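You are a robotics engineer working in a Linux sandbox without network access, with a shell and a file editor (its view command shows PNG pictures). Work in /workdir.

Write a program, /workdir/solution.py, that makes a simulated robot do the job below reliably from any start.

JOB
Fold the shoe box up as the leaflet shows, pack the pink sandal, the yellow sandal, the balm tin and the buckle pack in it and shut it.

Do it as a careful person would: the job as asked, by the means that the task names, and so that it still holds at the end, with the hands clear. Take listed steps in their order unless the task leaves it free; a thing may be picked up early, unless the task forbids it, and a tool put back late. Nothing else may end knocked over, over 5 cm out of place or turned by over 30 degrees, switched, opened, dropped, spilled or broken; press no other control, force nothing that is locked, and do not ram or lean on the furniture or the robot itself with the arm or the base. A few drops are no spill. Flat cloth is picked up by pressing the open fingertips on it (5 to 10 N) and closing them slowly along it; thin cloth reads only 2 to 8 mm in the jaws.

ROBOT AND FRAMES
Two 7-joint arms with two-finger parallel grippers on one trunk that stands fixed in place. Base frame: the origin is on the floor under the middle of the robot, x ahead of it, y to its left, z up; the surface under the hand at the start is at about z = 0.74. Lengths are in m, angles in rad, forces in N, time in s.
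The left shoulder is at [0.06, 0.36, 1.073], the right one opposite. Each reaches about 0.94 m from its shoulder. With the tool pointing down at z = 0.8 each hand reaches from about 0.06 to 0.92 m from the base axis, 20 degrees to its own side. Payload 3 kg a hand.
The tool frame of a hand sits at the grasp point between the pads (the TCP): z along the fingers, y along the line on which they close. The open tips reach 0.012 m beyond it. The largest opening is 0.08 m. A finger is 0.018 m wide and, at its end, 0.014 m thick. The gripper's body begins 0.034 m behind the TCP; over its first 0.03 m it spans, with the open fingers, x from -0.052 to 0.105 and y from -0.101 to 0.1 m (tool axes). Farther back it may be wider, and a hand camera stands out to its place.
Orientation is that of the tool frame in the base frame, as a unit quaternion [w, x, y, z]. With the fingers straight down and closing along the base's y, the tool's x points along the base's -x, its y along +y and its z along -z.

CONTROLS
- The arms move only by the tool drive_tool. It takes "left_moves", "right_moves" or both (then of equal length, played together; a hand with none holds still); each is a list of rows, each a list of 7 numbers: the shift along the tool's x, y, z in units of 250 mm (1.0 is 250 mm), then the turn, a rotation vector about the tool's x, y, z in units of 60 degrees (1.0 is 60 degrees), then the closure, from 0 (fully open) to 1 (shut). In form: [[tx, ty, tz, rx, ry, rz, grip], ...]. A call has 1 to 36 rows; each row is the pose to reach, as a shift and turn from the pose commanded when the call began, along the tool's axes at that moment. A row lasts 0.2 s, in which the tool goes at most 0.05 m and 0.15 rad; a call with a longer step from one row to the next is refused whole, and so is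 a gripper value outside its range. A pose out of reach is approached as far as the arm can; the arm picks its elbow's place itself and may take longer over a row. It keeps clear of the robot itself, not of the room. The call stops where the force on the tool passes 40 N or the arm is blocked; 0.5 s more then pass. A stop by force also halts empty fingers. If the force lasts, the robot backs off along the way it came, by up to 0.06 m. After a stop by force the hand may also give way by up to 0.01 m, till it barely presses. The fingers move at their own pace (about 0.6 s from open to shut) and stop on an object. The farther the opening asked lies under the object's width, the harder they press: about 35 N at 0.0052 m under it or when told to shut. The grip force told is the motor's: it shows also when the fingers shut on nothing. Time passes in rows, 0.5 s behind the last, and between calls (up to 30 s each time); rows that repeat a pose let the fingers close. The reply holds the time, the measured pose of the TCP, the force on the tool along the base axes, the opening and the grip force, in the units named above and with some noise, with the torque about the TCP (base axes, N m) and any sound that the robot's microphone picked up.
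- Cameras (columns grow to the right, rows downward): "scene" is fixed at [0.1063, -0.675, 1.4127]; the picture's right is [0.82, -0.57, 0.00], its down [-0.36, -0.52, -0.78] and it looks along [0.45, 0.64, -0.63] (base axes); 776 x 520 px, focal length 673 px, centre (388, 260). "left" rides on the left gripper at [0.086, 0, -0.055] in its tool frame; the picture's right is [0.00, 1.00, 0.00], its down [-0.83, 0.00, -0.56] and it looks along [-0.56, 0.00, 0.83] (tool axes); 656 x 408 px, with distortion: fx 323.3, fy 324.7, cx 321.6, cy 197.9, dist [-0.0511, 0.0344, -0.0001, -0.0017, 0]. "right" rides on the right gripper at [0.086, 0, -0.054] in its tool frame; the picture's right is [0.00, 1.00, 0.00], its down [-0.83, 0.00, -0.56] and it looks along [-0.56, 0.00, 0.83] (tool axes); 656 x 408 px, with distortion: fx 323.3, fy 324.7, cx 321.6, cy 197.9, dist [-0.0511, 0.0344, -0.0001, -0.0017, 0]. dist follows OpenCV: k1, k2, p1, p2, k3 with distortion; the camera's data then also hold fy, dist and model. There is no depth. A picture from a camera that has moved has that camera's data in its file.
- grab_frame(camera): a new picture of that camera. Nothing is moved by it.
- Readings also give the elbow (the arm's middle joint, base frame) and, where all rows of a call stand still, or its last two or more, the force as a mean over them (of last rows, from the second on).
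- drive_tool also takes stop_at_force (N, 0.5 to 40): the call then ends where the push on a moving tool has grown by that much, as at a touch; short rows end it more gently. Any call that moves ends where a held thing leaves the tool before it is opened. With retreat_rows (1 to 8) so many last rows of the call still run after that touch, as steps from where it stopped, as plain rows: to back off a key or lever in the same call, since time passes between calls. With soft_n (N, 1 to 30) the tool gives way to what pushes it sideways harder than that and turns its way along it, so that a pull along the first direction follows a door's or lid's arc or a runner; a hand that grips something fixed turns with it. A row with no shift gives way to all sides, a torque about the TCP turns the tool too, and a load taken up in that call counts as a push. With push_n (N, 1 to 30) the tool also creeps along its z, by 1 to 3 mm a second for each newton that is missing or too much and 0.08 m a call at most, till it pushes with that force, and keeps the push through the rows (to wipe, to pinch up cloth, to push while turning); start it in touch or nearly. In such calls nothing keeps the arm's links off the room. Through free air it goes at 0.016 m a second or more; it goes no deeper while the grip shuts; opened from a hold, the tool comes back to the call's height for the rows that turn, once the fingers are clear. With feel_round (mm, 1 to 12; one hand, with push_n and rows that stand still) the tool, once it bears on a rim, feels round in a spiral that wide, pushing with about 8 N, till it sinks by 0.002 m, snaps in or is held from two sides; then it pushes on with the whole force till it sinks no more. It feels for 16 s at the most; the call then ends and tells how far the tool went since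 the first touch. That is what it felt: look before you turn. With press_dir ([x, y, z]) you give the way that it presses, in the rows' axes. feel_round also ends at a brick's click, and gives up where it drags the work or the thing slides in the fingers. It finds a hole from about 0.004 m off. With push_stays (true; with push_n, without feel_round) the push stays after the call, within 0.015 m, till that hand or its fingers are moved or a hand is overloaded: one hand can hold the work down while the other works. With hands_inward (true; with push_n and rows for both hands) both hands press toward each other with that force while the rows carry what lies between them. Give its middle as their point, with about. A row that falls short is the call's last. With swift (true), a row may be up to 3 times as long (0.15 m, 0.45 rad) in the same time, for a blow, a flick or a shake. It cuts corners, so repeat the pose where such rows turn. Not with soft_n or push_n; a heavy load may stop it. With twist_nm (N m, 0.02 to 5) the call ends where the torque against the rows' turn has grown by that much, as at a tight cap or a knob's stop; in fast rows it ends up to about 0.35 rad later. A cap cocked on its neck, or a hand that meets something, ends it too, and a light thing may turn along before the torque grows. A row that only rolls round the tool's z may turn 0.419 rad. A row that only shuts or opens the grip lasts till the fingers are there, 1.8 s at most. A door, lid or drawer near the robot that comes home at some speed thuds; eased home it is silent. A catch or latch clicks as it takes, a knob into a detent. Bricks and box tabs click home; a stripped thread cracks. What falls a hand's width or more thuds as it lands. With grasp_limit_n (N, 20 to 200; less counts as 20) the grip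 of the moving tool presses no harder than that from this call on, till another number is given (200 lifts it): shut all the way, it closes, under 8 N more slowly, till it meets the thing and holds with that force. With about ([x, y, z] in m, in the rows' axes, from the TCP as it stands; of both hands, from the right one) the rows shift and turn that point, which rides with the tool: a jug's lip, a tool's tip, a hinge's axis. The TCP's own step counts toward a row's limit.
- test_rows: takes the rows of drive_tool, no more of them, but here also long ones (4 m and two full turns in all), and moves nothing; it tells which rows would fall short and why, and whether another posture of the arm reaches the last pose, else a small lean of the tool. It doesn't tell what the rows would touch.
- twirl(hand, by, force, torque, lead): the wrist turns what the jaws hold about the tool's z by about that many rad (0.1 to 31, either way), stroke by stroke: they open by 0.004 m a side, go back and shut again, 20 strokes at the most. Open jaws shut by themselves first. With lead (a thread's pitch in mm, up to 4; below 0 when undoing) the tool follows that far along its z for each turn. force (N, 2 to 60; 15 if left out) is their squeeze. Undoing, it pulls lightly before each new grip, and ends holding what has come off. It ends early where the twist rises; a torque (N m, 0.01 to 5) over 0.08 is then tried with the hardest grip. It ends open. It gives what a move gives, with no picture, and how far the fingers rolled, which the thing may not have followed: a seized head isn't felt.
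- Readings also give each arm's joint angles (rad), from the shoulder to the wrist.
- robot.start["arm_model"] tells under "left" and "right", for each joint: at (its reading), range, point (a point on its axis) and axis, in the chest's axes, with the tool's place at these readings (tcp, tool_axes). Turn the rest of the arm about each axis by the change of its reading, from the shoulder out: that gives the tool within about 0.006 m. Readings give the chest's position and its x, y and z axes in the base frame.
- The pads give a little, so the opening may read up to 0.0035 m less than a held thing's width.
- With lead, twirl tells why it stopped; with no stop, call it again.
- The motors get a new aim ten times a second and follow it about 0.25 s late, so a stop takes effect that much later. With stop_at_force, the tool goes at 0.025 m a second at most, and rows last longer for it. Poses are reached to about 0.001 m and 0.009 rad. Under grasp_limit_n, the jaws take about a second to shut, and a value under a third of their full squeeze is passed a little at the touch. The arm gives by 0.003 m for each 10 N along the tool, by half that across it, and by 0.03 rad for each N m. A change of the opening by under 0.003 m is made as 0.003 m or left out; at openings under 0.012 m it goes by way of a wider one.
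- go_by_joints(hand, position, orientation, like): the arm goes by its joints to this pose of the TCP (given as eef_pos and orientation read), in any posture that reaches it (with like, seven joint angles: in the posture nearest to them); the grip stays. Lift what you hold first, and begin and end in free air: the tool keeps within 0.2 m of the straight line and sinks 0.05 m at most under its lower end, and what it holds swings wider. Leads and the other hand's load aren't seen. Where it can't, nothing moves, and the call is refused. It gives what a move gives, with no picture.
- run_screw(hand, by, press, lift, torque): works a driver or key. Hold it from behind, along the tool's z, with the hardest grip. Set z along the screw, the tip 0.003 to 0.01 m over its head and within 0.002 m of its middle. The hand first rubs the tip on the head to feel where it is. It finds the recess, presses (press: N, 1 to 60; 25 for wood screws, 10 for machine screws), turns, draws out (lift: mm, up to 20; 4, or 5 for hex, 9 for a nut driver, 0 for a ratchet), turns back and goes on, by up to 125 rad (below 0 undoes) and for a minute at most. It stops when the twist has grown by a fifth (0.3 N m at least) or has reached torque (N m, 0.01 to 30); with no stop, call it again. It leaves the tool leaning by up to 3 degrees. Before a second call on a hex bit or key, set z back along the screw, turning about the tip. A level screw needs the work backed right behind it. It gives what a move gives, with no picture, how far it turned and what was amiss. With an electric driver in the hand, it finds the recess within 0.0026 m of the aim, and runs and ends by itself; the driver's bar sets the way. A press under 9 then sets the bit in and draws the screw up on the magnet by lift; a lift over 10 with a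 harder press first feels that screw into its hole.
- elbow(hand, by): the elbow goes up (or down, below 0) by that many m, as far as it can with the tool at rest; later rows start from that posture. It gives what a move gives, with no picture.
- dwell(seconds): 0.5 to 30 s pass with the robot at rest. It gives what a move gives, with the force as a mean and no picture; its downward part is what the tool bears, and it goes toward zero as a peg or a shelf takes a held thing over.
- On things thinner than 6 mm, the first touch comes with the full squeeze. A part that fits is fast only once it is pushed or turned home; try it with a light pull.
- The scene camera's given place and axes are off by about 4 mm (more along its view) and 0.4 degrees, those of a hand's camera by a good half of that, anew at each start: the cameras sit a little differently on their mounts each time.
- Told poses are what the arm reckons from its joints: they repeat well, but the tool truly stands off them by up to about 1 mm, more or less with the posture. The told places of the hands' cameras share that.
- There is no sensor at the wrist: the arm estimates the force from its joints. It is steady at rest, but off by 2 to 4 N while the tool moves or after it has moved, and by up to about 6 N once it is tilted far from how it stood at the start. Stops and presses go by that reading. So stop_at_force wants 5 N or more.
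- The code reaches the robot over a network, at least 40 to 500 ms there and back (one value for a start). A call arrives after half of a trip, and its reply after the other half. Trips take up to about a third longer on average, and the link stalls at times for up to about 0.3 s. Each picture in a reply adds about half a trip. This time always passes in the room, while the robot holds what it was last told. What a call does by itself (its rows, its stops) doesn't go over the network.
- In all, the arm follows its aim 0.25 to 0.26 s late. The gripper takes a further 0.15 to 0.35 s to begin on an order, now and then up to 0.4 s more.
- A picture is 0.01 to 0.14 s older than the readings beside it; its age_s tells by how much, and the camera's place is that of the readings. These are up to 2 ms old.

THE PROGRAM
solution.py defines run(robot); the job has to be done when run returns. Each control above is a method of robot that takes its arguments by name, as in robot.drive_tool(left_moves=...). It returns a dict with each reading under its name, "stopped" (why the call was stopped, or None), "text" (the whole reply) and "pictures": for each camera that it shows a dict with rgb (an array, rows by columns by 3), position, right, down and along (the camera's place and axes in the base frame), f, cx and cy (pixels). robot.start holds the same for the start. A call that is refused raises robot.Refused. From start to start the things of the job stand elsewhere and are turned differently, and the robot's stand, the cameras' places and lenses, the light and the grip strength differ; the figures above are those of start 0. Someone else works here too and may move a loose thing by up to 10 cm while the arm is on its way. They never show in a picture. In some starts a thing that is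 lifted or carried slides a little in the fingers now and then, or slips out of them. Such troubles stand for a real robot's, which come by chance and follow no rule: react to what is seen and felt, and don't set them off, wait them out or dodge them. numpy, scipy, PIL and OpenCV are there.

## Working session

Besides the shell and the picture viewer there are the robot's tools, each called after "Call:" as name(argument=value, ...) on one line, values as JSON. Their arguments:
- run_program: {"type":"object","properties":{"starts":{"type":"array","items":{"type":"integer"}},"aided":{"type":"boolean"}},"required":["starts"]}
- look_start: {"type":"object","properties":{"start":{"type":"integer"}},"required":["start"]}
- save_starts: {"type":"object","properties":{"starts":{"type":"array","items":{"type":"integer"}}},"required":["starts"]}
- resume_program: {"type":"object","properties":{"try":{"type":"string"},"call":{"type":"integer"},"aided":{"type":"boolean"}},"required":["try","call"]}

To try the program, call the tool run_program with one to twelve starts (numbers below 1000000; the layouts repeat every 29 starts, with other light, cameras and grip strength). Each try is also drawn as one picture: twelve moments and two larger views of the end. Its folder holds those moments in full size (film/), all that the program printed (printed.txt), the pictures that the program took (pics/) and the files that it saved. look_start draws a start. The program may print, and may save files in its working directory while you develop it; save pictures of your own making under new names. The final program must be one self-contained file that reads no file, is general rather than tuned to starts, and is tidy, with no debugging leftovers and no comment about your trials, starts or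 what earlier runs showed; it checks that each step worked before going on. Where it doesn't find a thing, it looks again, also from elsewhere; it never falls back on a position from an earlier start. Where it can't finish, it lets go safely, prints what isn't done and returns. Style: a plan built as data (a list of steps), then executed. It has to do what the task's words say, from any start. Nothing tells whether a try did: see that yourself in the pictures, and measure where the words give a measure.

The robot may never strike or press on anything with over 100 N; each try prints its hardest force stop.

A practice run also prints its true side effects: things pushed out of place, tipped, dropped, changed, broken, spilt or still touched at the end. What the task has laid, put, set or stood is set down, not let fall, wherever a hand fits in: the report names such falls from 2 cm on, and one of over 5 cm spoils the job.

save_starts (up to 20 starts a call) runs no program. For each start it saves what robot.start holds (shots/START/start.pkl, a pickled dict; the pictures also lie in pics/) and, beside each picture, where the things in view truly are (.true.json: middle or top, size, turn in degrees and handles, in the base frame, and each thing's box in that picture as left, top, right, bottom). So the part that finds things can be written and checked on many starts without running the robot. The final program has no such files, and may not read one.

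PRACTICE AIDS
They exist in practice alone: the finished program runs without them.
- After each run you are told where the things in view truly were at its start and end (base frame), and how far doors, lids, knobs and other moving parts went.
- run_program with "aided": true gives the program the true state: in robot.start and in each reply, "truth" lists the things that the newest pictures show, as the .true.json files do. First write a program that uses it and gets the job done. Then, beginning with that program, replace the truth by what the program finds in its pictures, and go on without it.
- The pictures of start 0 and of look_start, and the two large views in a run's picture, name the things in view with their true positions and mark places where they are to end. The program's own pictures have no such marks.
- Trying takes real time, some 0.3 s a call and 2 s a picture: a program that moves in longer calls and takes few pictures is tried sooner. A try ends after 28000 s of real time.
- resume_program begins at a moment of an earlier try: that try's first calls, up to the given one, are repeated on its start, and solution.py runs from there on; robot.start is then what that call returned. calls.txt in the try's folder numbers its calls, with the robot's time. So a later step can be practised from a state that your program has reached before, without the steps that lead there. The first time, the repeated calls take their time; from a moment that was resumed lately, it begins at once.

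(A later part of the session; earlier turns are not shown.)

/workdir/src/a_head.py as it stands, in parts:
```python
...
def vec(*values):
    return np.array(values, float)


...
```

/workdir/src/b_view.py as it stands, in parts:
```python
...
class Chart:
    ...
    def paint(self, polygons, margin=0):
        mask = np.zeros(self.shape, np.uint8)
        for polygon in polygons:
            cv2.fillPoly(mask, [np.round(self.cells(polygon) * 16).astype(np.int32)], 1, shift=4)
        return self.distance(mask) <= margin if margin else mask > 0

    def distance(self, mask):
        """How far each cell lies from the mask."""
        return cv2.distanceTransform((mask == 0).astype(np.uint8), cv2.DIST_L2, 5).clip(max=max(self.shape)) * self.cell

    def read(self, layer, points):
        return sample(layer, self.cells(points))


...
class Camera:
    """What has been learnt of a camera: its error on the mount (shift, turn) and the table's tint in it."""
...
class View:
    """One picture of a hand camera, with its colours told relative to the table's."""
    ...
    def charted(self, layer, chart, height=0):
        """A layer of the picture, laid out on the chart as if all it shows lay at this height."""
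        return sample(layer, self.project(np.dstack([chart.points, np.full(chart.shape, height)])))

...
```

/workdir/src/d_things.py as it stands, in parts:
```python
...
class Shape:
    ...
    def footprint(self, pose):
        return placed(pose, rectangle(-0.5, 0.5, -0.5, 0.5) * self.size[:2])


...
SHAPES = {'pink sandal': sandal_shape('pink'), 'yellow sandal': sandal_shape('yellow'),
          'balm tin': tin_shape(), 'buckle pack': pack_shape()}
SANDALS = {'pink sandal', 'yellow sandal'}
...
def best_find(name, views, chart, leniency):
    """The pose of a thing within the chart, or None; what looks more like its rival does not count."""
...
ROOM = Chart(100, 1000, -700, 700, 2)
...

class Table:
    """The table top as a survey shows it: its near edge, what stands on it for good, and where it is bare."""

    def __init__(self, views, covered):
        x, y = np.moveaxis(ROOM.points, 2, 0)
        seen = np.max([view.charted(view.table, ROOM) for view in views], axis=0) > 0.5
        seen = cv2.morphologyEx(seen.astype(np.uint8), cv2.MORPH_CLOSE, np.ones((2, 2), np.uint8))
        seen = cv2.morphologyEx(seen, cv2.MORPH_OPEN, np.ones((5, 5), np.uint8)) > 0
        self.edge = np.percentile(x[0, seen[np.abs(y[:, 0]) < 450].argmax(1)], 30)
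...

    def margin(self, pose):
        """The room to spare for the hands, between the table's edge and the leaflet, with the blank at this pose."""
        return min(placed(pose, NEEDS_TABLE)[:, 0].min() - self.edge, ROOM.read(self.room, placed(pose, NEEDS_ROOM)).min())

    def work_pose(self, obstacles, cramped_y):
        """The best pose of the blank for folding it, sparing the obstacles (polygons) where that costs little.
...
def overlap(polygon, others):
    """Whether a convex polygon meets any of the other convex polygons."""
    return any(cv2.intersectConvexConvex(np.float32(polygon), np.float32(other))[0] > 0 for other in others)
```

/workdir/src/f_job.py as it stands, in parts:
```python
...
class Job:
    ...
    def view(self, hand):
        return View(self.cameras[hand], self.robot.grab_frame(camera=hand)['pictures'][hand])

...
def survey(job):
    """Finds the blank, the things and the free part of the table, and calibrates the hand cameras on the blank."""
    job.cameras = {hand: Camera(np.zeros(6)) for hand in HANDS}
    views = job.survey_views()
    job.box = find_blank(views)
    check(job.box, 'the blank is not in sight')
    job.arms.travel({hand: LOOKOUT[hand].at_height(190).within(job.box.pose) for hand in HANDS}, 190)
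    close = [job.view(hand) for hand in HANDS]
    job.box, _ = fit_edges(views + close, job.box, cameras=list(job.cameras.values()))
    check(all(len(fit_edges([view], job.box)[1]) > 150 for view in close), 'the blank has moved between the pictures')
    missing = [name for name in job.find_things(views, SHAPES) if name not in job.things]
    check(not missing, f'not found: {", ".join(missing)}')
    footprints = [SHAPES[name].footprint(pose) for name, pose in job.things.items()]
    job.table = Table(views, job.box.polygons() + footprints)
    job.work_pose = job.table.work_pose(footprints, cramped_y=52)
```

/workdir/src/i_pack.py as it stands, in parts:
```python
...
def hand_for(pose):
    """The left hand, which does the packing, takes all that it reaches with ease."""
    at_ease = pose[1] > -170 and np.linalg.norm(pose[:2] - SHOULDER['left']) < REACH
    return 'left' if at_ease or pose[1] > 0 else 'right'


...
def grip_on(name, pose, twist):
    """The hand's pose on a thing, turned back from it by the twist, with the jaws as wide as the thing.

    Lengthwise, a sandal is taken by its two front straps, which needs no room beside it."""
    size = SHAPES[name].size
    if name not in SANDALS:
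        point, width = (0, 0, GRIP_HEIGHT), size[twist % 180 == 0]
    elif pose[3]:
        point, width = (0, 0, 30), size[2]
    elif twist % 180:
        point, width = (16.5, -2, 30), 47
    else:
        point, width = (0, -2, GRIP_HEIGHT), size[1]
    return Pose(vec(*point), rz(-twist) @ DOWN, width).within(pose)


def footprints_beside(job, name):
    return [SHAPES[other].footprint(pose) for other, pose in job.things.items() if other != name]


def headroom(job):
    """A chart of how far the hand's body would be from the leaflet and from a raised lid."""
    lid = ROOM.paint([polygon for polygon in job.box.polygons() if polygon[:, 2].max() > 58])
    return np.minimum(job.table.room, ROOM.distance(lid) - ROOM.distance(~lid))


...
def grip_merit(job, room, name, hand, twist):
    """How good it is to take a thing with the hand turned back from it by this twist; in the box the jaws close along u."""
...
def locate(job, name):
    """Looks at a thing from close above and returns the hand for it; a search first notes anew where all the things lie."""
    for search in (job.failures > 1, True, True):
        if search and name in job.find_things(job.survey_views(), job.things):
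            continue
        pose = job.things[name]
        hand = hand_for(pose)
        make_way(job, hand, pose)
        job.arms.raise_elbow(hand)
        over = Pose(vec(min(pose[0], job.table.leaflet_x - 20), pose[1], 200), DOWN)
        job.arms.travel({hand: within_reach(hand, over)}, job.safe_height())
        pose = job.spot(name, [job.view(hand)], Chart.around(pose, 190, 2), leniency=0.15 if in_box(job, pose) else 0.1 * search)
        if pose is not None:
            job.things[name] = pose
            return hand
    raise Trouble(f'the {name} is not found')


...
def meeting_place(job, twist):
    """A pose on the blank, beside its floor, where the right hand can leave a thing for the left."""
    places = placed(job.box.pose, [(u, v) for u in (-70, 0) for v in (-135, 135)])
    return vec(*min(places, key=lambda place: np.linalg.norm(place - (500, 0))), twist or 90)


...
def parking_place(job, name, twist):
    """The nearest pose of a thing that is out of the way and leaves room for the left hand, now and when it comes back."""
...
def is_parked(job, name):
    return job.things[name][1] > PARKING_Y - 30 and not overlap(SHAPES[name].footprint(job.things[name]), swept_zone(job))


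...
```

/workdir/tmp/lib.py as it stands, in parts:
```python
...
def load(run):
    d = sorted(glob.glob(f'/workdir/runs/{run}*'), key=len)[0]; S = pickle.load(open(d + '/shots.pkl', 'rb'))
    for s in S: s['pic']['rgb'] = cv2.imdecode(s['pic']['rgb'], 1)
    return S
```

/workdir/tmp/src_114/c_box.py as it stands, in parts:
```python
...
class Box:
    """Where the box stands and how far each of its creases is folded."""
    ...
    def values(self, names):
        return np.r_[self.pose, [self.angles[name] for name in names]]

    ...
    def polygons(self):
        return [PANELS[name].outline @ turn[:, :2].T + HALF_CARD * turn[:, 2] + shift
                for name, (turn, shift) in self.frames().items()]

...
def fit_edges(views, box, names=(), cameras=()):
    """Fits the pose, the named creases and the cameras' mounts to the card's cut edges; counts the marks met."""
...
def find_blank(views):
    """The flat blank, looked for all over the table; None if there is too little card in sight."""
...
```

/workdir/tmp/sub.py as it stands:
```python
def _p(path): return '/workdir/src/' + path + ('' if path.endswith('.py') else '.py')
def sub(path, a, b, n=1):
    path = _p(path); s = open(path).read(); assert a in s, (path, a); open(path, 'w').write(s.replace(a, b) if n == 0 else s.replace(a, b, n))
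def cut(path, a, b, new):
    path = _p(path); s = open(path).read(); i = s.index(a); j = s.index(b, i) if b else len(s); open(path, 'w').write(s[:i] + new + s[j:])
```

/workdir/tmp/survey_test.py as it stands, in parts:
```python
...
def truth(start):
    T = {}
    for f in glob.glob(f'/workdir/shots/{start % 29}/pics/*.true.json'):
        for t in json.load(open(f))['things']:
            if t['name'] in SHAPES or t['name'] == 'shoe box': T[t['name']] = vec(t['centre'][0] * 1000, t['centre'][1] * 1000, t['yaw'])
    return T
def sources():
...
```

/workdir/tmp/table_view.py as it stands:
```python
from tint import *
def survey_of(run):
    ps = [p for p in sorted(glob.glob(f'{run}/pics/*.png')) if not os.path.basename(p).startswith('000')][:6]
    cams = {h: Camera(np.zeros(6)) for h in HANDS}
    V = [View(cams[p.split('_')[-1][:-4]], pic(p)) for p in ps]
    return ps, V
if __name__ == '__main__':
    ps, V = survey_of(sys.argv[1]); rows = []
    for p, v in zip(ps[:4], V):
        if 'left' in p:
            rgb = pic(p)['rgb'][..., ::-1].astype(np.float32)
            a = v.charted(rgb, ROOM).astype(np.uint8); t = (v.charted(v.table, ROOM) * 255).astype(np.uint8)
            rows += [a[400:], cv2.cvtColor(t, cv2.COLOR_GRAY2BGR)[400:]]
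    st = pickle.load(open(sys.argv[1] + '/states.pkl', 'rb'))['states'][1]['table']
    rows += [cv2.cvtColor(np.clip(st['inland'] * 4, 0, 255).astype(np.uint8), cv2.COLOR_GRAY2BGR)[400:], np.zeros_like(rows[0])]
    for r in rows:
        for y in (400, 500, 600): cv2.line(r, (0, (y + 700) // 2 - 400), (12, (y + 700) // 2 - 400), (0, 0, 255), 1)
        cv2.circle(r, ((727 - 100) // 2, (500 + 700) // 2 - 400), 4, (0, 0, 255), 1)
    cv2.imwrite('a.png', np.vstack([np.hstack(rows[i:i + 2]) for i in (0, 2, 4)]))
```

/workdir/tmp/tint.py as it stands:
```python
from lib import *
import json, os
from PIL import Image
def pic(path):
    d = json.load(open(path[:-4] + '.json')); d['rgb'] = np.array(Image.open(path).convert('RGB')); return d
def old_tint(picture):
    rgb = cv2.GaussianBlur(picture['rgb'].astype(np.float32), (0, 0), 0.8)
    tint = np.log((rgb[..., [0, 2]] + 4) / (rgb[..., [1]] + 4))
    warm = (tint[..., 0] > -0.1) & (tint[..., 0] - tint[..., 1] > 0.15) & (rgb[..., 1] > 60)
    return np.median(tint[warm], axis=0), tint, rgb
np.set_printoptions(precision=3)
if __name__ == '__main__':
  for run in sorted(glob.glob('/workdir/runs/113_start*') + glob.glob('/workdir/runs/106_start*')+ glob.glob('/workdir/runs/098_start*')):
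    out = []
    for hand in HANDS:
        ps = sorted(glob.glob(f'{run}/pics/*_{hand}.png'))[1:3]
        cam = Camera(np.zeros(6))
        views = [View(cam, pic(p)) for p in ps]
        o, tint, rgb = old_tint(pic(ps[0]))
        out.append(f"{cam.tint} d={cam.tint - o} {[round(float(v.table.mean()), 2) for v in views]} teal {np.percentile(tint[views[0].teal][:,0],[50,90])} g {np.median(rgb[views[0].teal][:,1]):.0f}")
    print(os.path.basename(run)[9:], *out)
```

View /workdir/tmp/a.png

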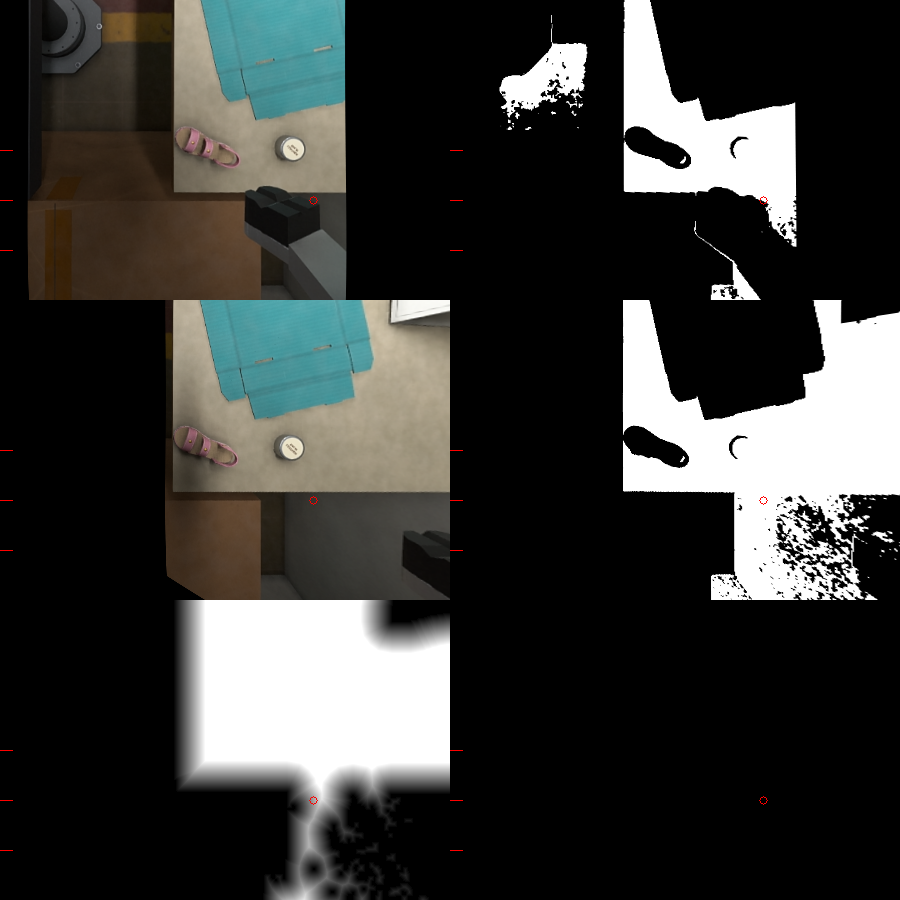

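```bash
cd /workdir/tmp && cat > edge_data.py <<'E'
from table_view import *
import multiprocessing as mp
def one(run):
    cv2.setNumThreads(1)
    try:
        ps, V = survey_of(run); views, close = V[:4], V[4:]
        if len(close) < 2: return None
        box = find_blank(views)
        box, _ = fit_edges(views + close, box, cameras=list({id(v.camera): v.camera for v in views}.values()))
        return dict(run=run, box=box.pose, poly=box.polygons(), mounts=[v.camera.mount for v in views], tints=[v.camera.tint for v in views])
    except Exception as e: print(run, e); return None
if __name__ == '__main__':
    import survey_test
    runs = list(survey_test.sources().values()) + sorted(glob.glob('/workdir/runs/118_start1[45]*')) + ['/workdir/runs/123_start13']
    with mp.Pool(2) as pool: R = [r for r in pool.map(one, runs) if r]
    pickle.dump(R, open('edge_data.pkl', 'wb')); print(len(R))
E
time python3 edge_data.py
cat > edge_test.py <<'E'
from table_view import *
import survey_test
R = pickle.load(open('edge_data.pkl', 'rb'))
def views_of(r):
    ps = [p for p in sorted(glob.glob(r['run'] + '/pics/*.png')) if not os.path.basename(p).startswith('000')][:4]
    return [View(Camera(m, t), pic(p)) for p, m, t in zip(ps, r['mounts'], r['tints'])]
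if __name__ == '__main__':
  x, y = np.moveaxis(ROOM.points, 2, 0)
  for r in sorted(R, key=lambda r: int(r['run'].split('start')[-1]) % 29):
    n = int(r['run'].split('start')[-1]); views = views_of(r); T = survey_test.truth(n)
    covered = r['poly'] + [SHAPES[k].footprint(p) for k, p in T.items() if k in SHAPES]
    old = Table(views, covered); out = f'{n}({n % 29}) old {old.edge:.0f} {y[old.inland > 30].max() + 30:.0f}'
    for thr in (0.1, 0.2):
        plain = np.any([(v.charted(v.table, ROOM) > 0.5) & (cv2.morphologyEx(v.charted(v.light, ROOM), cv2.MORPH_GRADIENT, np.ones((5, 5))) < thr) for v in views], axis=0) | ROOM.paint(covered, 10)
        sx = plain[np.abs(y[:, 0]) < 450].mean(0); e = x[0, (sx < 0.5) & (x[0] < r['box'][0])].max()
        sy = plain[:, (x[0] > e + 20) & (x[0] < e + 320)].mean(1); l = y[(sy < 0.5) & (y[:, 0] > 300), 0].min(initial=700)
        out += f' | {e:.0f} in {sx[(x[0] > e + 6) & (x[0] < r["box"][0])].min():.2f} at {sx[abs(x[0] - e) < 7].min():.2f}  left {l:.0f} in {sy[(y[:, 0] > 300) & (y[:, 0] < l - 6)].min():.2f} at {sy[abs(y[:, 0] - l) < 7].min():.2f}'
    print(out)
E
time python3 edge_test.py
```

```text
52
116(0) old 248 588 | 252 in 0.96 at 0.02  left 574 in 0.89 at 0.00 | 250 in 1.00 at 0.01  left 576 in 0.98 at 0.00
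145(0) old 248 594 | 250 in 0.96 at 0.01  left 574 in 0.89 at 0.00 | 250 in 1.00 at 0.01  left 574 in 0.99 at 0.00
117(1) old 298 728 | 302 in 0.96 at 0.00  left 474 in 0.89 at 0.00 | 300 in 0.99 at 0.00  left 476 in 0.96 at 0.00
146(1) old 298 728 | 302 in 0.95 at 0.00  left 476 in 0.85 at 0.00 | 300 in 0.99 at 0.00  left 478 in 0.95 at 0.00
118(2) old 348 502 | 352 in 0.97 at 0.00  left 476 in 0.87 at 0.00 | 352 in 1.00 at 0.00  left 476 in 0.93 at 0.00
147(2) old 348 728 | 352 in 0.98 at 0.00  left 476 in 0.85 at 0.00 | 350 in 0.99 at 0.00  left 476 in 0.94 at 0.00
119(3) old 298 728 | 302 in 0.97 at 0.08  left 526 in 0.71 at 0.00 | 302 in 1.00 at 0.08  left 526 in 0.89 at 0.00
148(3) old 300 728 | 302 in 0.98 at 0.08  left 528 in 0.74 at 0.00 | 302 in 1.00 at 0.08  left 528 in 0.87 at 0.00
120(4) old 448 496 | 450 in 0.97 at 0.00  left 476 in 0.89 at 0.00 | 450 in 0.99 at 0.00  left 476 in 0.95 at 0.00
149(4) old 448 490 | 452 in 0.98 at 0.00  left 476 in 0.90 at 0.00 | 450 in 0.98 at 0.00  left 476 in 0.97 at 0.00
121(5) old 248 542 | 250 in 0.92 at 0.33  left 524 in 0.83 at 0.00 | 250 in 0.99 at 0.33  left 526 in 0.92 at 0.00
150(5) old 250 538 | 252 in 0.96 at 0.33  left 524 in 0.83 at 0.00 | 250 in 0.99 at 0.32  left 524 in 0.95 at 0.00
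122(6) old 348 540 | 352 in 0.97 at 0.00  left 524 in 0.93 at 0.00 | 352 in 1.00 at 0.00  left 526 in 0.97 at 0.00
151(6) old 348 538 | 350 in 0.98 at 0.00  left 524 in 0.90 at 0.00 | 350 in 1.00 at 0.00  left 526 in 0.97 at 0.00
123(7) old 446 606 | 450 in 0.98 at 0.00  left 576 in 0.84 at 0.00 | 450 in 0.99 at 0.00  left 578 in 0.91 at 0.00
152(7) old 448 728 | 450 in 0.98 at 0.00  left 576 in 0.87 at 0.00 | 450 in 0.99 at 0.00  left 576 in 0.91 at 0.00
124(8) old 248 728 | 250 in 0.84 at 0.00  left 474 in 0.94 at 0.00 | 250 in 0.86 at 0.00  left 474 in 0.97 at 0.00
125(9) old 248 728 | 252 in 0.94 at 0.00  left 474 in 0.89 at 0.00 | 252 in 1.00 at 0.00  left 476 in 0.98 at 0.00
126(10) old 398 546 | 402 in 0.97 at 0.28  left 524 in 0.94 at 0.00 | 400 in 1.00 at 0.27  left 526 in 1.00 at 0.00
127(11) old 248 540 | 252 in 0.96 at 0.00  left 526 in 0.89 at 0.00 | 250 in 1.00 at 0.00  left 526 in 0.90 at 0.00
128(12) old 248 728 | 252 in 0.98 at 0.00  left 576 in 0.87 at 0.00 | 250 in 1.00 at 0.00  left 576 in 0.99 at 0.00
100(13) old 448 728 | 452 in 0.97 at 0.06  left 476 in 0.85 at 0.00 | 450 in 0.97 at 0.06  left 476 in 0.91 at 0.00
129(13) old 450 526 | 452 in 0.96 at 0.06  left 474 in 0.86 at 0.00 | 452 in 0.97 at 0.06  left 476 in 0.92 at 0.00
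13(13) old 448 728 | 450 in 0.97 at 0.06  left 476 in 0.82 at 0.00 | 450 in 0.97 at 0.06  left 476 in 0.91 at 0.00
101(14) old 350 728 | 352 in 0.97 at 0.39  left 476 in 0.92 at 0.00 | 352 in 1.00 at 0.39  left 476 in 0.97 at 0.00
130(14) old 350 524 | 350 in 0.97 at 0.40  left 474 in 0.91 at 0.00 | 350 in 1.00 at 0.40  left 476 in 1.00 at 0.00
102(15) old 248 678 | 250 in 0.97 at 0.11  left 524 in 0.87 at 0.00 | 250 in 1.00 at 0.11  left 526 in 0.96 at 0.00
131(15) old 250 728 | 252 in 0.97 at 0.11  left 524 in 0.88 at 0.00 | 252 in 1.00 at 0.11  left 526 in 0.98 at 0.00
103(16) old 298 550 | 302 in 0.96 at 0.00  left 524 in 0.76 at 0.00 | 300 in 0.99 at 0.00  left 524 in 0.93 at 0.00
132(16) old 298 728 | 302 in 0.95 at 0.00  left 526 in 0.69 at 0.00 | 300 in 0.99 at 0.00  left 528 in 0.91 at 0.00
104(17) old 248 728 | 250 in 0.95 at 0.00  left 522 in 0.88 at 0.00 | 250 in 1.00 at 0.00  left 524 in 1.00 at 0.00
133(17) old 250 728 | 252 in 0.96 at 0.00  left 524 in 0.91 at 0.00 | 250 in 0.99 at 0.00  left 526 in 0.99 at 0.00
105(18) old 300 560 | 302 in 0.95 at 0.35  left 526 in 0.72 at 0.00 | 302 in 0.99 at 0.35  left 528 in 0.97 at 0.00
134(18) old 300 548 | 300 in 0.94 at 0.35  left 528 in 0.68 at 0.00 | 300 in 0.98 at 0.35  left 528 in 0.91 at 0.00
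106(19) old 450 728 | 452 in 0.97 at 0.23  left 476 in 0.76 at 0.00 | 450 in 0.98 at 0.22  left 478 in 0.95 at 0.00
135(19) old 450 526 | 452 in 0.96 at 0.22  left 476 in 0.77 at 0.00 | 452 in 0.98 at 0.22  left 478 in 0.95 at 0.00
107(20) old 300 496 | 302 in 0.91 at 0.40  left 476 in 0.62 at 0.00 | 300 in 0.99 at 0.39  left 478 in 0.85 at 0.00
136(20) old 300 504 | 300 in 0.93 at 0.39  left 476 in 0.64 at 0.00 | 300 in 0.99 at 0.39  left 476 in 0.85 at 0.00
108(21) old 200 540 | 202 in 1.00 at 0.31  left 526 in 0.93 at 0.00 | 202 in 1.00 at 0.31  left 526 in 0.98 at 0.00
137(21) old 200 536 | 202 in 1.00 at 0.31  left 524 in 0.92 at 0.00 | 202 in 1.00 at 0.31  left 526 in 1.00 at 0.00
109(22) old 448 728 | 450 in 0.99 at 0.20  left 476 in 0.84 at 0.00 | 450 in 1.00 at 0.20  left 476 in 0.90 at 0.00
138(22) old 448 728 | 452 in 0.99 at 0.22  left 474 in 0.85 at 0.00 | 450 in 1.00 at 0.20  left 474 in 0.91 at 0.00
110(23) old 350 590 | 352 in 0.97 at 0.33  left 576 in 0.88 at 0.00 | 352 in 1.00 at 0.33  left 578 in 0.98 at 0.00
139(23) old 350 586 | 352 in 0.96 at 0.33  left 574 in 0.87 at 0.00 | 352 in 0.99 at 0.33  left 576 in 0.97 at 0.00
111(24) old 248 728 | 250 in 0.96 at 0.00  left 574 in 0.91 at 0.00 | 250 in 0.99 at 0.00  left 576 in 0.97 at 0.00
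140(24) old 248 590 | 252 in 0.97 at 0.00  left 576 in 0.91 at 0.00 | 250 in 1.00 at 0.00  left 578 in 0.97 at 0.00
141(25) old 298 728 | 300 in 0.97 at 0.14  left 474 in 0.85 at 0.00 | 300 in 0.99 at 0.14  left 474 in 0.95 at 0.00
142(26) old 348 728 | 350 in 0.99 at 0.35  left 476 in 0.96 at 0.00 | 350 in 1.00 at 0.35  left 478 in 1.00 at 0.00
114(27) old 448 728 | 450 in 0.97 at 0.29  left 474 in 0.95 at 0.00 | 450 in 0.97 at 0.29  left 476 in 0.98 at 0.00
143(27) old 450 728 | 450 in 0.97 at 0.29  left 476 in 0.95 at 0.00 | 450 in 0.97 at 0.29  left 476 in 0.98 at 0.00
115(28) old 298 728 | 302 in 0.94 at 0.32  left 526 in 0.84 at 0.00 | 300 in 0.99 at 0.32  left 526 in 0.91 at 0.00
144(28) old 298 540 | 300 in 0.93 at 0.32  left 526 in 0.79 at 0.00 | 300 in 0.98 at 0.32  left 526 in 0.91 at 0.00
real	1m56.677s
user	3m40.509s
sys	0m1.098s

real	1m3.699s
user	0m57.918s
sys	0m7.627s
```

```bash
cd /workdir/tmp && python3 - <<'E'
from sub import *
cut('d_things', "class Table:", "    def margin(self", '''def table_edges(views, inside, covered):
    """The x of the table's near edge and the y of its left one: the first lines from inside on that are not of even table."""
    x, y = ROOM.points[0, :, 0], ROOM.points[:, 0, 1]
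    steps = [cv2.morphologyEx(view.charted(view.light, ROOM), cv2.MORPH_GRADIENT, np.ones((5, 5))) for view in views]
    even = np.any([(view.charted(view.table, ROOM) > 0.5) & (step < 0.2) for view, step in zip(views, steps)], axis=0)
    even = np.ma.array(even, mask=ROOM.paint(covered, 10))
    near = x[(x < inside[0]) & (even[np.abs(y) < 450].mean(0).filled(1) < 0.4)].max() - 2
    return near, y[(y > inside[1] + 250) & (even[:, (x > near + 20) & (x < near + 320)].mean(1).filled(1) < 0.4)].min()


class Table:
    """The table top as a survey shows it: its edges, what stands on it for good, and where it is bare."""

    def __init__(self, views, inside, covered):
        x, y = np.moveaxis(ROOM.points, 2, 0)
        self.edge, left_edge = table_edges(views, inside, covered)
        tinted = np.max([view.charted(view.table, ROOM) for view in views], axis=0) > 0.5
        tinted = cv2.morphologyEx(tinted.astype(np.uint8), cv2.MORPH_CLOSE, np.ones((2, 2), np.uint8))
        ground = (cv2.morphologyEx(tinted, cv2.MORPH_OPEN, np.ones((5, 5), np.uint8)) > 0) | ROOM.paint(covered, 6)
        fixed = (~ground & (x > self.edge + 10) & (y < 460)).astype(np.uint8)
        fixed = cv2.morphologyEx(fixed, cv2.MORPH_OPEN, np.ones((11, 11), np.uint8)) > 0
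        self.room = ROOM.distance(fixed) - ROOM.distance(~fixed)
        self.inland = ROOM.distance(fixed | (x < self.edge) | (y > left_edge + 4) | (~ground & (y >= 460)))
        self.leaflet_x = x[fixed & (x > self.edge + 250) & (np.abs(y) < 300)].min()

''')
sub('f_job', "Table(views, job.box.polygons() + footprints)", "Table(views, job.box.pose, job.box.polygons() + footprints)")
sub('i_pack', "(16.5, -2, 30), 47", "(16.5, -2, 30), 44")
E
cat > park_test.py <<'E'
from edge_test import *
import multiprocessing as mp, types
def one(r):
    cv2.setNumThreads(1)
    n = int(r['run'].split('start')[-1]); views = views_of(r); T = survey_test.truth(n); out = ''
    things = {k: vec(*p[:2], p[2] * (k != 'balm tin'), 0) for k, p in T.items() if k in SHAPES}
    for k in SHAPES:
        if k not in things: things[k] = best_find(k, views, ROOM, 0)
    foot = [SHAPES[k].footprint(p) for k, p in things.items()]
    table = Table(views, r['box'], r['poly'] + foot); y = ROOM.points[..., 1]
    out = f'{n}({n % 29}) edge {table.edge:.0f} left {y[table.inland > 0].max():.0f}'
    rs = np.random.RandomState(n)
    for trial in range(3):
        job = types.SimpleNamespace(things={k: p.copy() for k, p in things.items()}, table=table, locked=set(), work_pose=table.work_pose(foot, cramped_y=52), box=find_blank(views) if not trial else job.box)
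        log = ''
        try:
            for name in SHAPES:
                if trial and is_parked(job, name) and rs.rand() < 0.5:
                    for _ in range(20):
                        p = job.things[name] + (*rs.uniform(-70, 70, 2), 0, 0)
                        if ROOM.read(table.inland, SHAPES[name].footprint(p)).min() > 5 and not overlap(SHAPES[name].footprint(p), footprints_beside(job, name)): job.things[name] = p; break
                for _ in range(3):
                    if is_parked(job, name): break
                    hand = hand_for(job.things[name]); room = headroom(job)
                    twist = max(range(0, 360, 15 if name == 'balm tin' else 90), key=lambda t: grip_merit(job, room, name, hand, t))
                    goal = parking_place(job, name, twist) if hand == 'left' else meeting_place(job, twist)
                    if name in SANDALS and twist % 180: log += ' LONG'
                    job.things[name] = vec(*goal[:2], goal[2] * (name != 'balm tin'), 0)
                    if hand == 'left': log += f' {name[:2]}{ROOM.read(table.inland, SHAPES[name].footprint(job.things[name])).min():.0f}'
                if not is_parked(job, name): log += ' STILL'
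        except Trouble as t: log += f' FAIL {name}'
        out += ' |' + log
    return out
if __name__ == '__main__':
    seen_ = {}
    for r in R: seen_[int(r['run'].split('start')[-1]) % 29] = r
    with mp.Pool(2) as pool:
        for o in pool.imap(one, [seen_[k] for k in sorted(seen_)]): print(o, flush=True)
E
time python3 park_test.py
```

```text
145(0) edge 248 left 578 | pi91 ye108 bu103 | pi91 ye108 bu50 | pi91 ye108 bu67
146(1) edge 298 left 482 | pi110 ye63 bu77 | pi110 ye63 bu77 | pi110 ye63 bu77
147(2) edge 348 left 480 | pi53 ye62 ba50 bu109 | pi53 ye62 ba50 bu109 | pi53 ye62 ba50 bu109
148(3) edge 300 left 532 | ye84 bu48 | ye84 ba70 bu48 | ye84 bu48
149(4) edge 448 left 480 | pi98 ye51 ba48 bu17 | pi98 ye51 ba48 bu17 | pi98 ye51 ba48 bu17
150(5) edge 248 left 530 | ye127 bu85 | ye127 bu110 | ye127 bu85
151(6) edge 348 left 530 | ye35 bu55 | ye35 bu49 | ye35 bu55
152(7) edge 448 left 580 | ye37 bu144 | ye37 bu144 | ye37 bu162
124(8) edge 248 left 478 | ye101 ba60 bu72 | ye55 ba60 bu93 | pi67 ye66 ba60 bu77
125(9) edge 250 left 480 | pi52 ye94 bu51 | pi52 ye94 bu51 | pi52 ye94 ba88 bu45
126(10) edge 398 left 530 | ye49 ba78 bu82 | pi82 ye49 ba78 bu27 | ye49 ba78 bu112
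127(11) edge 248 left 530 | ye60 bu51 | ye60 ba57 bu51 | ye60 ba47 bu51
128(12) edge 248 left 580 | ye51 bu100 | ye51 ba50 bu100 | ye51 bu100
13(13) edge 448 left 480 | ye37 ba28 bu24 | ye37 ba28 bu24 | ye37 ba28 bu22
130(14) edge 348 left 480 | pi47 ye112 bu67 | pi47 ye112 bu67 | pi47 ye112 bu67
131(15) edge 250 left 530 | ye58 bu55 | ye58 bu55 | ye58 ba64 bu66
132(16) edge 298 left 532 | pi54 ye150 bu87 | pi54 ye150 bu87 | pi54 ye150 bu87
133(17) edge 248 left 530 | pi59 ye61 bu107 | pi59 ye61 ba105 bu107 | pi59 ye61 bu97
134(18) edge 298 left 532 | pi59 ye73 bu91 | pi59 ye73 bu91 | pi59 ye73 bu91
135(19) edge 450 left 482 | ye105 ba40 bu31 | ye105 ba40 bu31 | pi54 ye35 ba50 bu21
136(20) edge 298 left 480 | pi52 ye101 bu67 | pi52 ye101 ba60 bu45 | pi52 ye101 ba60 bu45
137(21) edge 200 left 530 | pi97 ye52 bu116 | pi97 ye52 bu116 | pi97 ye52 bu96
138(22) edge 448 left 478 | ye36 bu37 | ye36 bu37 | ye36 bu110
139(23) edge 350 left 580 | pi59 ye71 bu45 | pi59 ye71 bu51 | pi59 ye71 bu45
140(24) edge 248 left 582 | ye108 bu128 | ye108 bu78 | pi48 ye108 bu128
141(25) edge 298 left 478 | pi50 ye49 ba70 bu43 | pi50 ye49 ba70 bu43 | pi50 ye49 ba70 bu43
142(26) edge 348 left 482 | ye53 ba60 bu37 | ye53 ba60 bu37 | ye53 ba60 bu37
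143(27) edge 448 left 480 | ye52 ba38 bu17 | ye52 ba38 bu17 | ye52 ba38 bu39
144(28) edge 298 left 530 | pi51 ye63 bu53 | pi51 ye63 ba70 bu49 | pi51 ye63 ba70 bu49
real	2m15.725s
user	4m17.721s
sys	0m2.978s
```

```bash
cd /workdir && ./build.py final && python3 tmp/unused.py && sed -n 1,200p src/i_pack.py && awk 'length > 132 {print FILENAME": "FNR": "length}' src/[a-y]*.py
```

```text
unused def run
1922 lines; longest 137


# ---------------------------------------------------------------------------------------------------- moving the things

GRIP_HEIGHT = 20.0
FINGERS = [rectangle(-11, 11, 17, 60), rectangle(-11, 11, -60, -17)]
BOX_INSIDE = rectangle(-104, 104, -79, 72)
WALLS = [rectangle(-108, 108, 72, 83), rectangle(-108, -104, -80, 80), rectangle(104, 108, -80, 80)]
PARKING_Y = 190     # from here on to the left, the raised lid is well away
# For packing, a sandal is held so that its toe comes to the front, and the pack by its narrow side.
PACKING_TWISTS = {'pink sandal': [180], 'yellow sandal': [180], 'balm tin': range(0, 360, 15), 'buckle pack': [0, 180]}


def hand_for(pose):
    """The left hand, which does the packing, takes all that it reaches with ease."""
    at_ease = pose[1] > -170 and np.linalg.norm(pose[:2] - SHOULDER['left']) < REACH
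    return 'left' if at_ease or pose[1] > 0 else 'right'


def in_box(job, pose):
    return bool(job.locked) and overlap(placed(pose, rectangle(-1, 1, -1, 1)), [placed(job.box.pose, BOX_INSIDE)])


def grip_on(name, pose, twist):
    """The hand's pose on a thing, turned back from it by the twist, with the jaws as wide as the thing.

    Lengthwise, a sandal is taken by its two front straps, which needs no room beside it."""
    size = SHAPES[name].size
    if name not in SANDALS:
        point, width = (0, 0, GRIP_HEIGHT), size[twist % 180 == 0]
    elif pose[3]:
        point, width = (0, 0, 30), size[2]
    elif twist % 180:
        point, width = (16.5, -2, 30), 44
    else:
        point, width = (0, -2, GRIP_HEIGHT), size[1]
    return Pose(vec(*point), rz(-twist) @ DOWN, width).within(pose)


def footprints_beside(job, name):
    return [SHAPES[other].footprint(pose) for other, pose in job.things.items() if other != name]


def headroom(job):
    """A chart of how far the hand's body would be from the leaflet and from a raised lid."""
    lid = ROOM.paint([polygon for polygon in job.box.polygons() if polygon[:, 2].max() > 58])
    return np.minimum(job.table.room, ROOM.distance(lid) - ROOM.distance(~lid))


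def room_for_hand(job, room, name, hand, x, y, yaw):
    """The least room that the hand has round it when it grips at (x, y) with this yaw; below zero if it can't."""
    if abs(wrap(yaw - WRIST_MIDDLE[hand])) > 125:
        return -100
    obstacles = footprints_beside(job, name) + [placed(job.box.pose, wall) for wall in WALLS if job.locked]
    crowded = any(overlap(placed((x, y, yaw), finger), obstacles) for finger in FINGERS)
    return ROOM.read(room, placed((x, y, yaw), HAND_OUTLINE)).min().clip(max=30) - 50 * crowded


def grip_merit(job, room, name, hand, twist):
    """How good it is to take a thing with the hand turned back from it by this twist; in the box the jaws close along u."""
    x, y, yaw, _ = job.things[name]
    if in_box(job, (x, y, yaw)):
        return -abs(wrap(yaw - twist - job.box.pose[2] + 90))
    return (room_for_hand(job, room, name, hand, x, y, yaw - twist) + 20 * (twist in PACKING_TWISTS[name])
            - 22 * (name in SANDALS and twist % 180 > 0) - 0.05 * abs(wrap(yaw - twist - WRIST_MIDDLE[hand] / 2)))


def make_way(job, hand, pose):
    """Takes the other hand aside if it is near the place that this hand is going to."""
    other, = set(HANDS) - {hand}
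    if np.linalg.norm(job.arms.aim[other].place[:2] - pose[:2]) < 400:
        job.arms.travel({other: Pose(vec(500, 1.25 * SHOULDER[other][1], 300), DOWN)}, 300)


def locate(job, name):
    """Looks at a thing from close above and returns the hand for it; a search first notes anew where all the things lie."""
    for search in (job.failures > 1, True, True):
        if search and name in job.find_things(job.survey_views(), job.things):
            continue
        pose = job.things[name]
        hand = hand_for(pose)
        make_way(job, hand, pose)
        job.arms.raise_elbow(hand)
        over = Pose(vec(min(pose[0], job.table.leaflet_x - 20), pose[1], 200), DOWN)
        job.arms.travel({hand: within_reach(hand, over)}, job.safe_height())
        pose = job.spot(name, [job.view(hand)], Chart.around(pose, 190, 2), leniency=0.15 if in_box(job, pose) else 0.1 * search)
        if pose is not None:
            job.things[name] = pose
            return hand
    raise Trouble(f'the {name} is not found')


def pick(job, name, hand):
    """Takes hold of a thing that has just been located; returns the twist: its yaw less the hand's."""
    shape, arms, room = SHAPES[name], job.arms, headroom(job)
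    for _ in range(4):
        before = job.things[name]
        twists = range(0, 360, 15 if shape.turns == 1 else 180 if before[3] else 90)
        twist = max(twists, key=lambda twist: grip_merit(job, room, name, hand, twist))
        arms.travel({hand: grip_on(name, before, twist).at_height(120).opened(WIDE)})
        pose = job.spot(name, [job.view(hand)], Chart.around(before, 190, 2), leniency=0.1 + 0.1 * in_box(job, before))
        check(pose is not None, f'the {name} is no longer under the hand')
        pose[2] = before[2] + wrap(pose[2] - before[2], 360 if name in SANDALS else 180)
        job.things[name] = pose
        if all(np.abs(pose - before) < (10, 10, 15, 1)):
            break
    grip = grip_on(name, pose, twist)
    around = grip.opened(min(WIDE, grip.gap + (7 if in_box(job, pose) else 20)))
    arms.drive({hand: [around.shifted(z=60), around.shifted(z=45 if job.locked else 35)]}, step=20)
    arms.attempt({hand: [around]}, step=4, stop_at_force=8)
    check(arms.aim[hand].place[2] < grip.place[2] + 3, f'a finger has met something beside the {name}')
    check(-20 < arms.jaws(hand, 0, grasp_limit_n=shape.squeeze) - grip.gap < 4, f'the {name} is not in the jaws')
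    job.carried = name, hand, arms.aim[hand]
    return twist


def set_down(job, name, hand, goal):
    """Carries the thing level to over the goal, lowers it till it stands and lets go."""
    arms = job.arms

    def carry(path, **options):
        failure = arms.attempt({hand: path}, **options)
        if 'left the tool' in (failure or '') or arms.measured(hand).gap < 12:
            job.carried = None
            raise Trouble(f'the {name} has slipped out of the jaws')
        return failure

    way = job.carrying_way(goal)
    failure = carry([*way, replace(way[-1], turn=goal.turn)], step=25)
    check(not failure, failure)
    carry([arms.aim[hand].at_height(goal.place[2] - 1.5)], step=4, stop_at_force=7)
    check(arms.aim[hand].place[2] < goal.place[2] + 12, f'the {name} has met something on its way down')
    job.carried = None
    arms.jaws(hand, max(arms.measured(hand).gap, SHAPES[name].size[1]) + 5.5)
    arms.drive({hand: [arms.aim[hand].shifted(*-90 * goal.turn[:, 2])]}, grasp_limit_n=FULL_GRIP)
    arms.settle([hand])


def swept_zone(job):
    """The parts of the table that the box and the hands pass over in sliding and folding."""
    outline = cv2.convexHull(np.float32(np.vstack([panel.outline for panel in PANELS.values()]) * 1.04))[:, 0]
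    way = slide_path(job.box.pose, job.work_pose)
    return work_zone(job.work_pose) + [placed(pose, polygon) for pose in way for polygon in (outline, rectangle(-40, 40, -395, 255))]


def meeting_place(job, twist):
    """A pose on the blank, beside its floor, where the right hand can leave a thing for the left."""
    places = placed(job.box.pose, [(u, v) for u in (-70, 0) for v in (-135, 135)])
    return vec(*min(places, key=lambda place: np.linalg.norm(place - (500, 0))), twist or 90)


def can_lean(job, room, name, goal):
    """Whether the left hand, holding a sandal on its side at this pose, can lean toward the sole and away from its shoulder."""
    to_sole = np.sign(job.things[name][3])
    obstacles = footprints_beside(job, name) + [placed(job.box.pose, wall) for wall in WALLS if job.locked]
    grasp, wrist = placed(goal, [(0, 0), (0, 100 * to_sole)])
    return (not overlap(placed(goal, rectangle(-50, 50, -60, 125) * to_sole), obstacles) and ROOM.read(room, vec(wrist)) > 110
            and np.linalg.norm(grasp - SHOULDER['left']) < np.linalg.norm(wrist - SHOULDER['left']) < REACH - 80)


def parking_place(job, name, twist):
    """The nearest pose of a thing that is out of the way and leaves room for the left hand, now and when it comes back."""
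    shape, pose, room = SHAPES[name], job.things[name], headroom(job)
    for_fingers = [placed(job.things[other], finger) for other in job.things.keys() & SANDALS - {name} for finger in FINGERS]
    free = np.minimum.reduce([job.table.inland - 22, ROOM.distance(ROOM.paint(swept_zone(job) + for_fingers)) - 15,
                              ROOM.distance(ROOM.paint(footprints_beside(job, name))) - 20])
    rim = np.vstack([np.linspace(a, b, 5) for a, b in zip(shape.footprint(ORIGIN), np.roll(shape.footprint(ORIGIN), 1, 0))])
    places = [(x, y) for x in range(260, 830, 10) for y in range(PARKING_Y + 10, 560, 10)
              if 260 < np.linalg.norm((x, y) - SHOULDER['left']) < REACH - 20 and ROOM.read(free, vec((x, y))) > 8
              and (x < job.table.leaflet_x - 20 or ROOM.read(room, vec((x, y))) > 125)]
    goals = sorted((vec(*place, yaw + twist) for place in places for yaw in range(-135, 46, 15)),
                   key=lambda goal: np.hypot(*(goal[:2] - pose[:2])) + 0.3 * abs(wrap(goal[2] - pose[2])))
    spares = [ROOM.read(free, placed(goal, rim)).min() for goal in goals]

    def can_grip(goal, twist):
        return room_for_hand(job, room, name, 'left', *goal[:2], goal[2] - twist) > 10

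    for wanted in (24, 12, 0, -8):
        for goal, spare in zip(goals, spares):
            if (spare > wanted and can_grip(goal, twist) and any(can_grip(goal, later) for later in PACKING_TWISTS[name])
                    and (not pose[3] or can_lean(job, room, name, goal))):
                return goal
    raise Trouble(f'there is no free place for the {name}')


def set_aside(job, name, hand, twist):
    """The right hand passes the thing in its jaws on to the left; the left hand parks it.

    A sandal that has fallen on its side is set down leaning toward its sole, so that it tips upright."""
    goal = parking_place(job, name, twist) if hand == 'left' else meeting_place(job, twist)
    to_sole = np.sign(job.things[name][3])
    upright = vec(*goal, 0)
    leaning = Pose(vec(0, -20 * to_sole, 37), rx(-33 * to_sole) @ rz(-twist) @ DOWN).within(goal)
    make_way(job, hand, goal)
    set_down(job, name, hand, leaning if to_sole else grip_on(name, upright, twist))
    job.things[name] = upright


def is_parked(job, name):
    return job.things[name][1] > PARKING_Y - 30 and not overlap(SHAPES[name].footprint(job.things[name]), swept_zone(job))
src/h_lid.py: 76: 137
src/i_pack.py: 143: 133
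```

```bash
cd /workdir/tmp && cat > lean_test.py <<'E'
from edge_test import *
import multiprocessing as mp, types
ANG = pickle.load(open('/workdir/runs/105_start36/states.pkl', 'rb'))['states'][23]['box'][1]
def one(r):
    cv2.setNumThreads(1)
    n = int(r['run'].split('start')[-1]); views = views_of(r); T = survey_test.truth(n); out = ''
    things = {k: vec(*p[:2], p[2] * (k != 'balm tin'), 0) for k, p in T.items() if k in SHAPES}
    for k in SHAPES:
        if k not in things: things[k] = best_find(k, views, ROOM, 0)
    foot = [SHAPES[k].footprint(p) for k, p in things.items()]
    table = Table(views, r['box'], r['poly'] + foot)
    job = types.SimpleNamespace(things=things, table=table, locked=set(), work_pose=table.work_pose(foot, cramped_y=52), box=find_blank(views))
    for name in SHAPES:
        for _ in range(3):
            if is_parked(job, name): break
            hand = hand_for(job.things[name]); room = headroom(job)
            twist = max(range(0, 360, 15 if name == 'balm tin' else 90), key=lambda t: grip_merit(job, room, name, hand, t))
            goal = parking_place(job, name, twist) if hand == 'left' else meeting_place(job, twist)
            job.things[name] = vec(*goal[:2], goal[2] * (name != 'balm tin'), 0)
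    job.box = Box(job.work_pose + (8, 0, 0), ANG); job.locked = {'x'}; out = f'{n}({n % 29})'
    for name in ('pink sandal', 'yellow sandal'):
        room = headroom(job); twist = max(range(0, 360, 90), key=lambda t: grip_merit(job, room, name, 'left', t)); out += f' {name[:2]} t{twist}'
        for roll in (100, -100):
            job.things[name][3] = roll
            for twist in (0, 180):
                try: parking_place(job, name, twist); out += ' ok'
                except Trouble: out += ' NO'
        del job.things[name]
    return out
if __name__ == '__main__':
    seen_ = {}
    for r in R: seen_[int(r['run'].split('start')[-1]) % 29] = r
    with mp.Pool(2) as pool:
        for o in pool.imap(one, [seen_[k] for k in sorted(seen_)]): print(o, flush=True)
E
time python3 lean_test.py
```

```text
145(0) pi t180 ok ok ok ok ye t180 ok ok ok ok
146(1) pi t180 ok ok ok ok ye t180 ok ok ok ok
147(2) pi t180 ok ok ok ok ye t180 ok ok ok ok
148(3) pi t0 ok ok ok ok ye t180 ok ok ok ok
149(4) pi t180 NO NO NO NO ye t180 ok ok ok ok
150(5) pi t90 ok ok ok ok ye t180 ok ok ok ok
151(6) pi t180 ok ok ok ok ye t180 ok ok ok ok
152(7) pi t180 ok ok ok ok ye t180 ok ok ok ok
124(8) pi t180 ok ok ok ok ye t180 ok ok ok ok
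125(9) pi t180 ok ok ok ok ye t180 ok ok ok ok
126(10) pi t0 NO ok ok NO ye t180 ok ok ok ok
127(11) pi t0 ok ok ok ok ye t180 ok ok ok ok
128(12) pi t0 ok ok ok ok ye t180 ok ok ok ok
13(13) pi t180 ok ok ok ok ye t180 ok ok ok ok
130(14) pi t180 ok ok ok ok ye t180 ok ok ok ok
131(15) pi t180 ok ok ok ok ye t180 ok ok ok ok
132(16) pi t180 ok ok ok ok ye t180 ok ok ok ok
133(17) pi t180 ok ok ok ok ye t180 ok ok ok ok
134(18) pi t180 ok ok ok ok ye t180 ok ok ok ok
135(19) pi t180 ok ok ok ok ye t180 ok ok ok ok
136(20) pi t180 ok ok ok ok ye t180 ok ok ok ok
137(21) pi t180 ok ok ok ok ye t180 ok ok ok ok
138(22) pi t180 ok ok NO ok ye t180 ok ok NO ok
139(23) pi t180 ok ok ok ok ye t180 ok ok ok ok
140(24) pi t180 ok ok ok ok ye t180 ok ok ok ok
141(25) pi t180 ok ok ok ok ye t180 ok ok ok ok
142(26) pi t180 ok ok ok ok ye t180 ok ok ok ok
143(27) pi t180 ok ok ok ok ye t180 ok ok ok ok
144(28) pi t180 ok ok ok ok ye t180 ok ok ok ok
real	2m16.315s
user	4m18.782s
sys	0m2.841s
```

```bash
cd /workdir && python3 - <<'E'
import sys; sys.path.insert(0, 'tmp')
from sub import *
sub('i_pack', '"""Whether the left hand, holding a sandal on its side at this pose, can lean toward the sole and away from its shoulder."""', '"""Whether the left hand, holding a sandal on its side there, can lean toward the sole and away from its shoulder."""')
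E
./build.py final && cp solution.py tmp/final_124.py && rm -rf tmp/src_124 && cp -r src tmp/src_124
```

```text
(no output)
```

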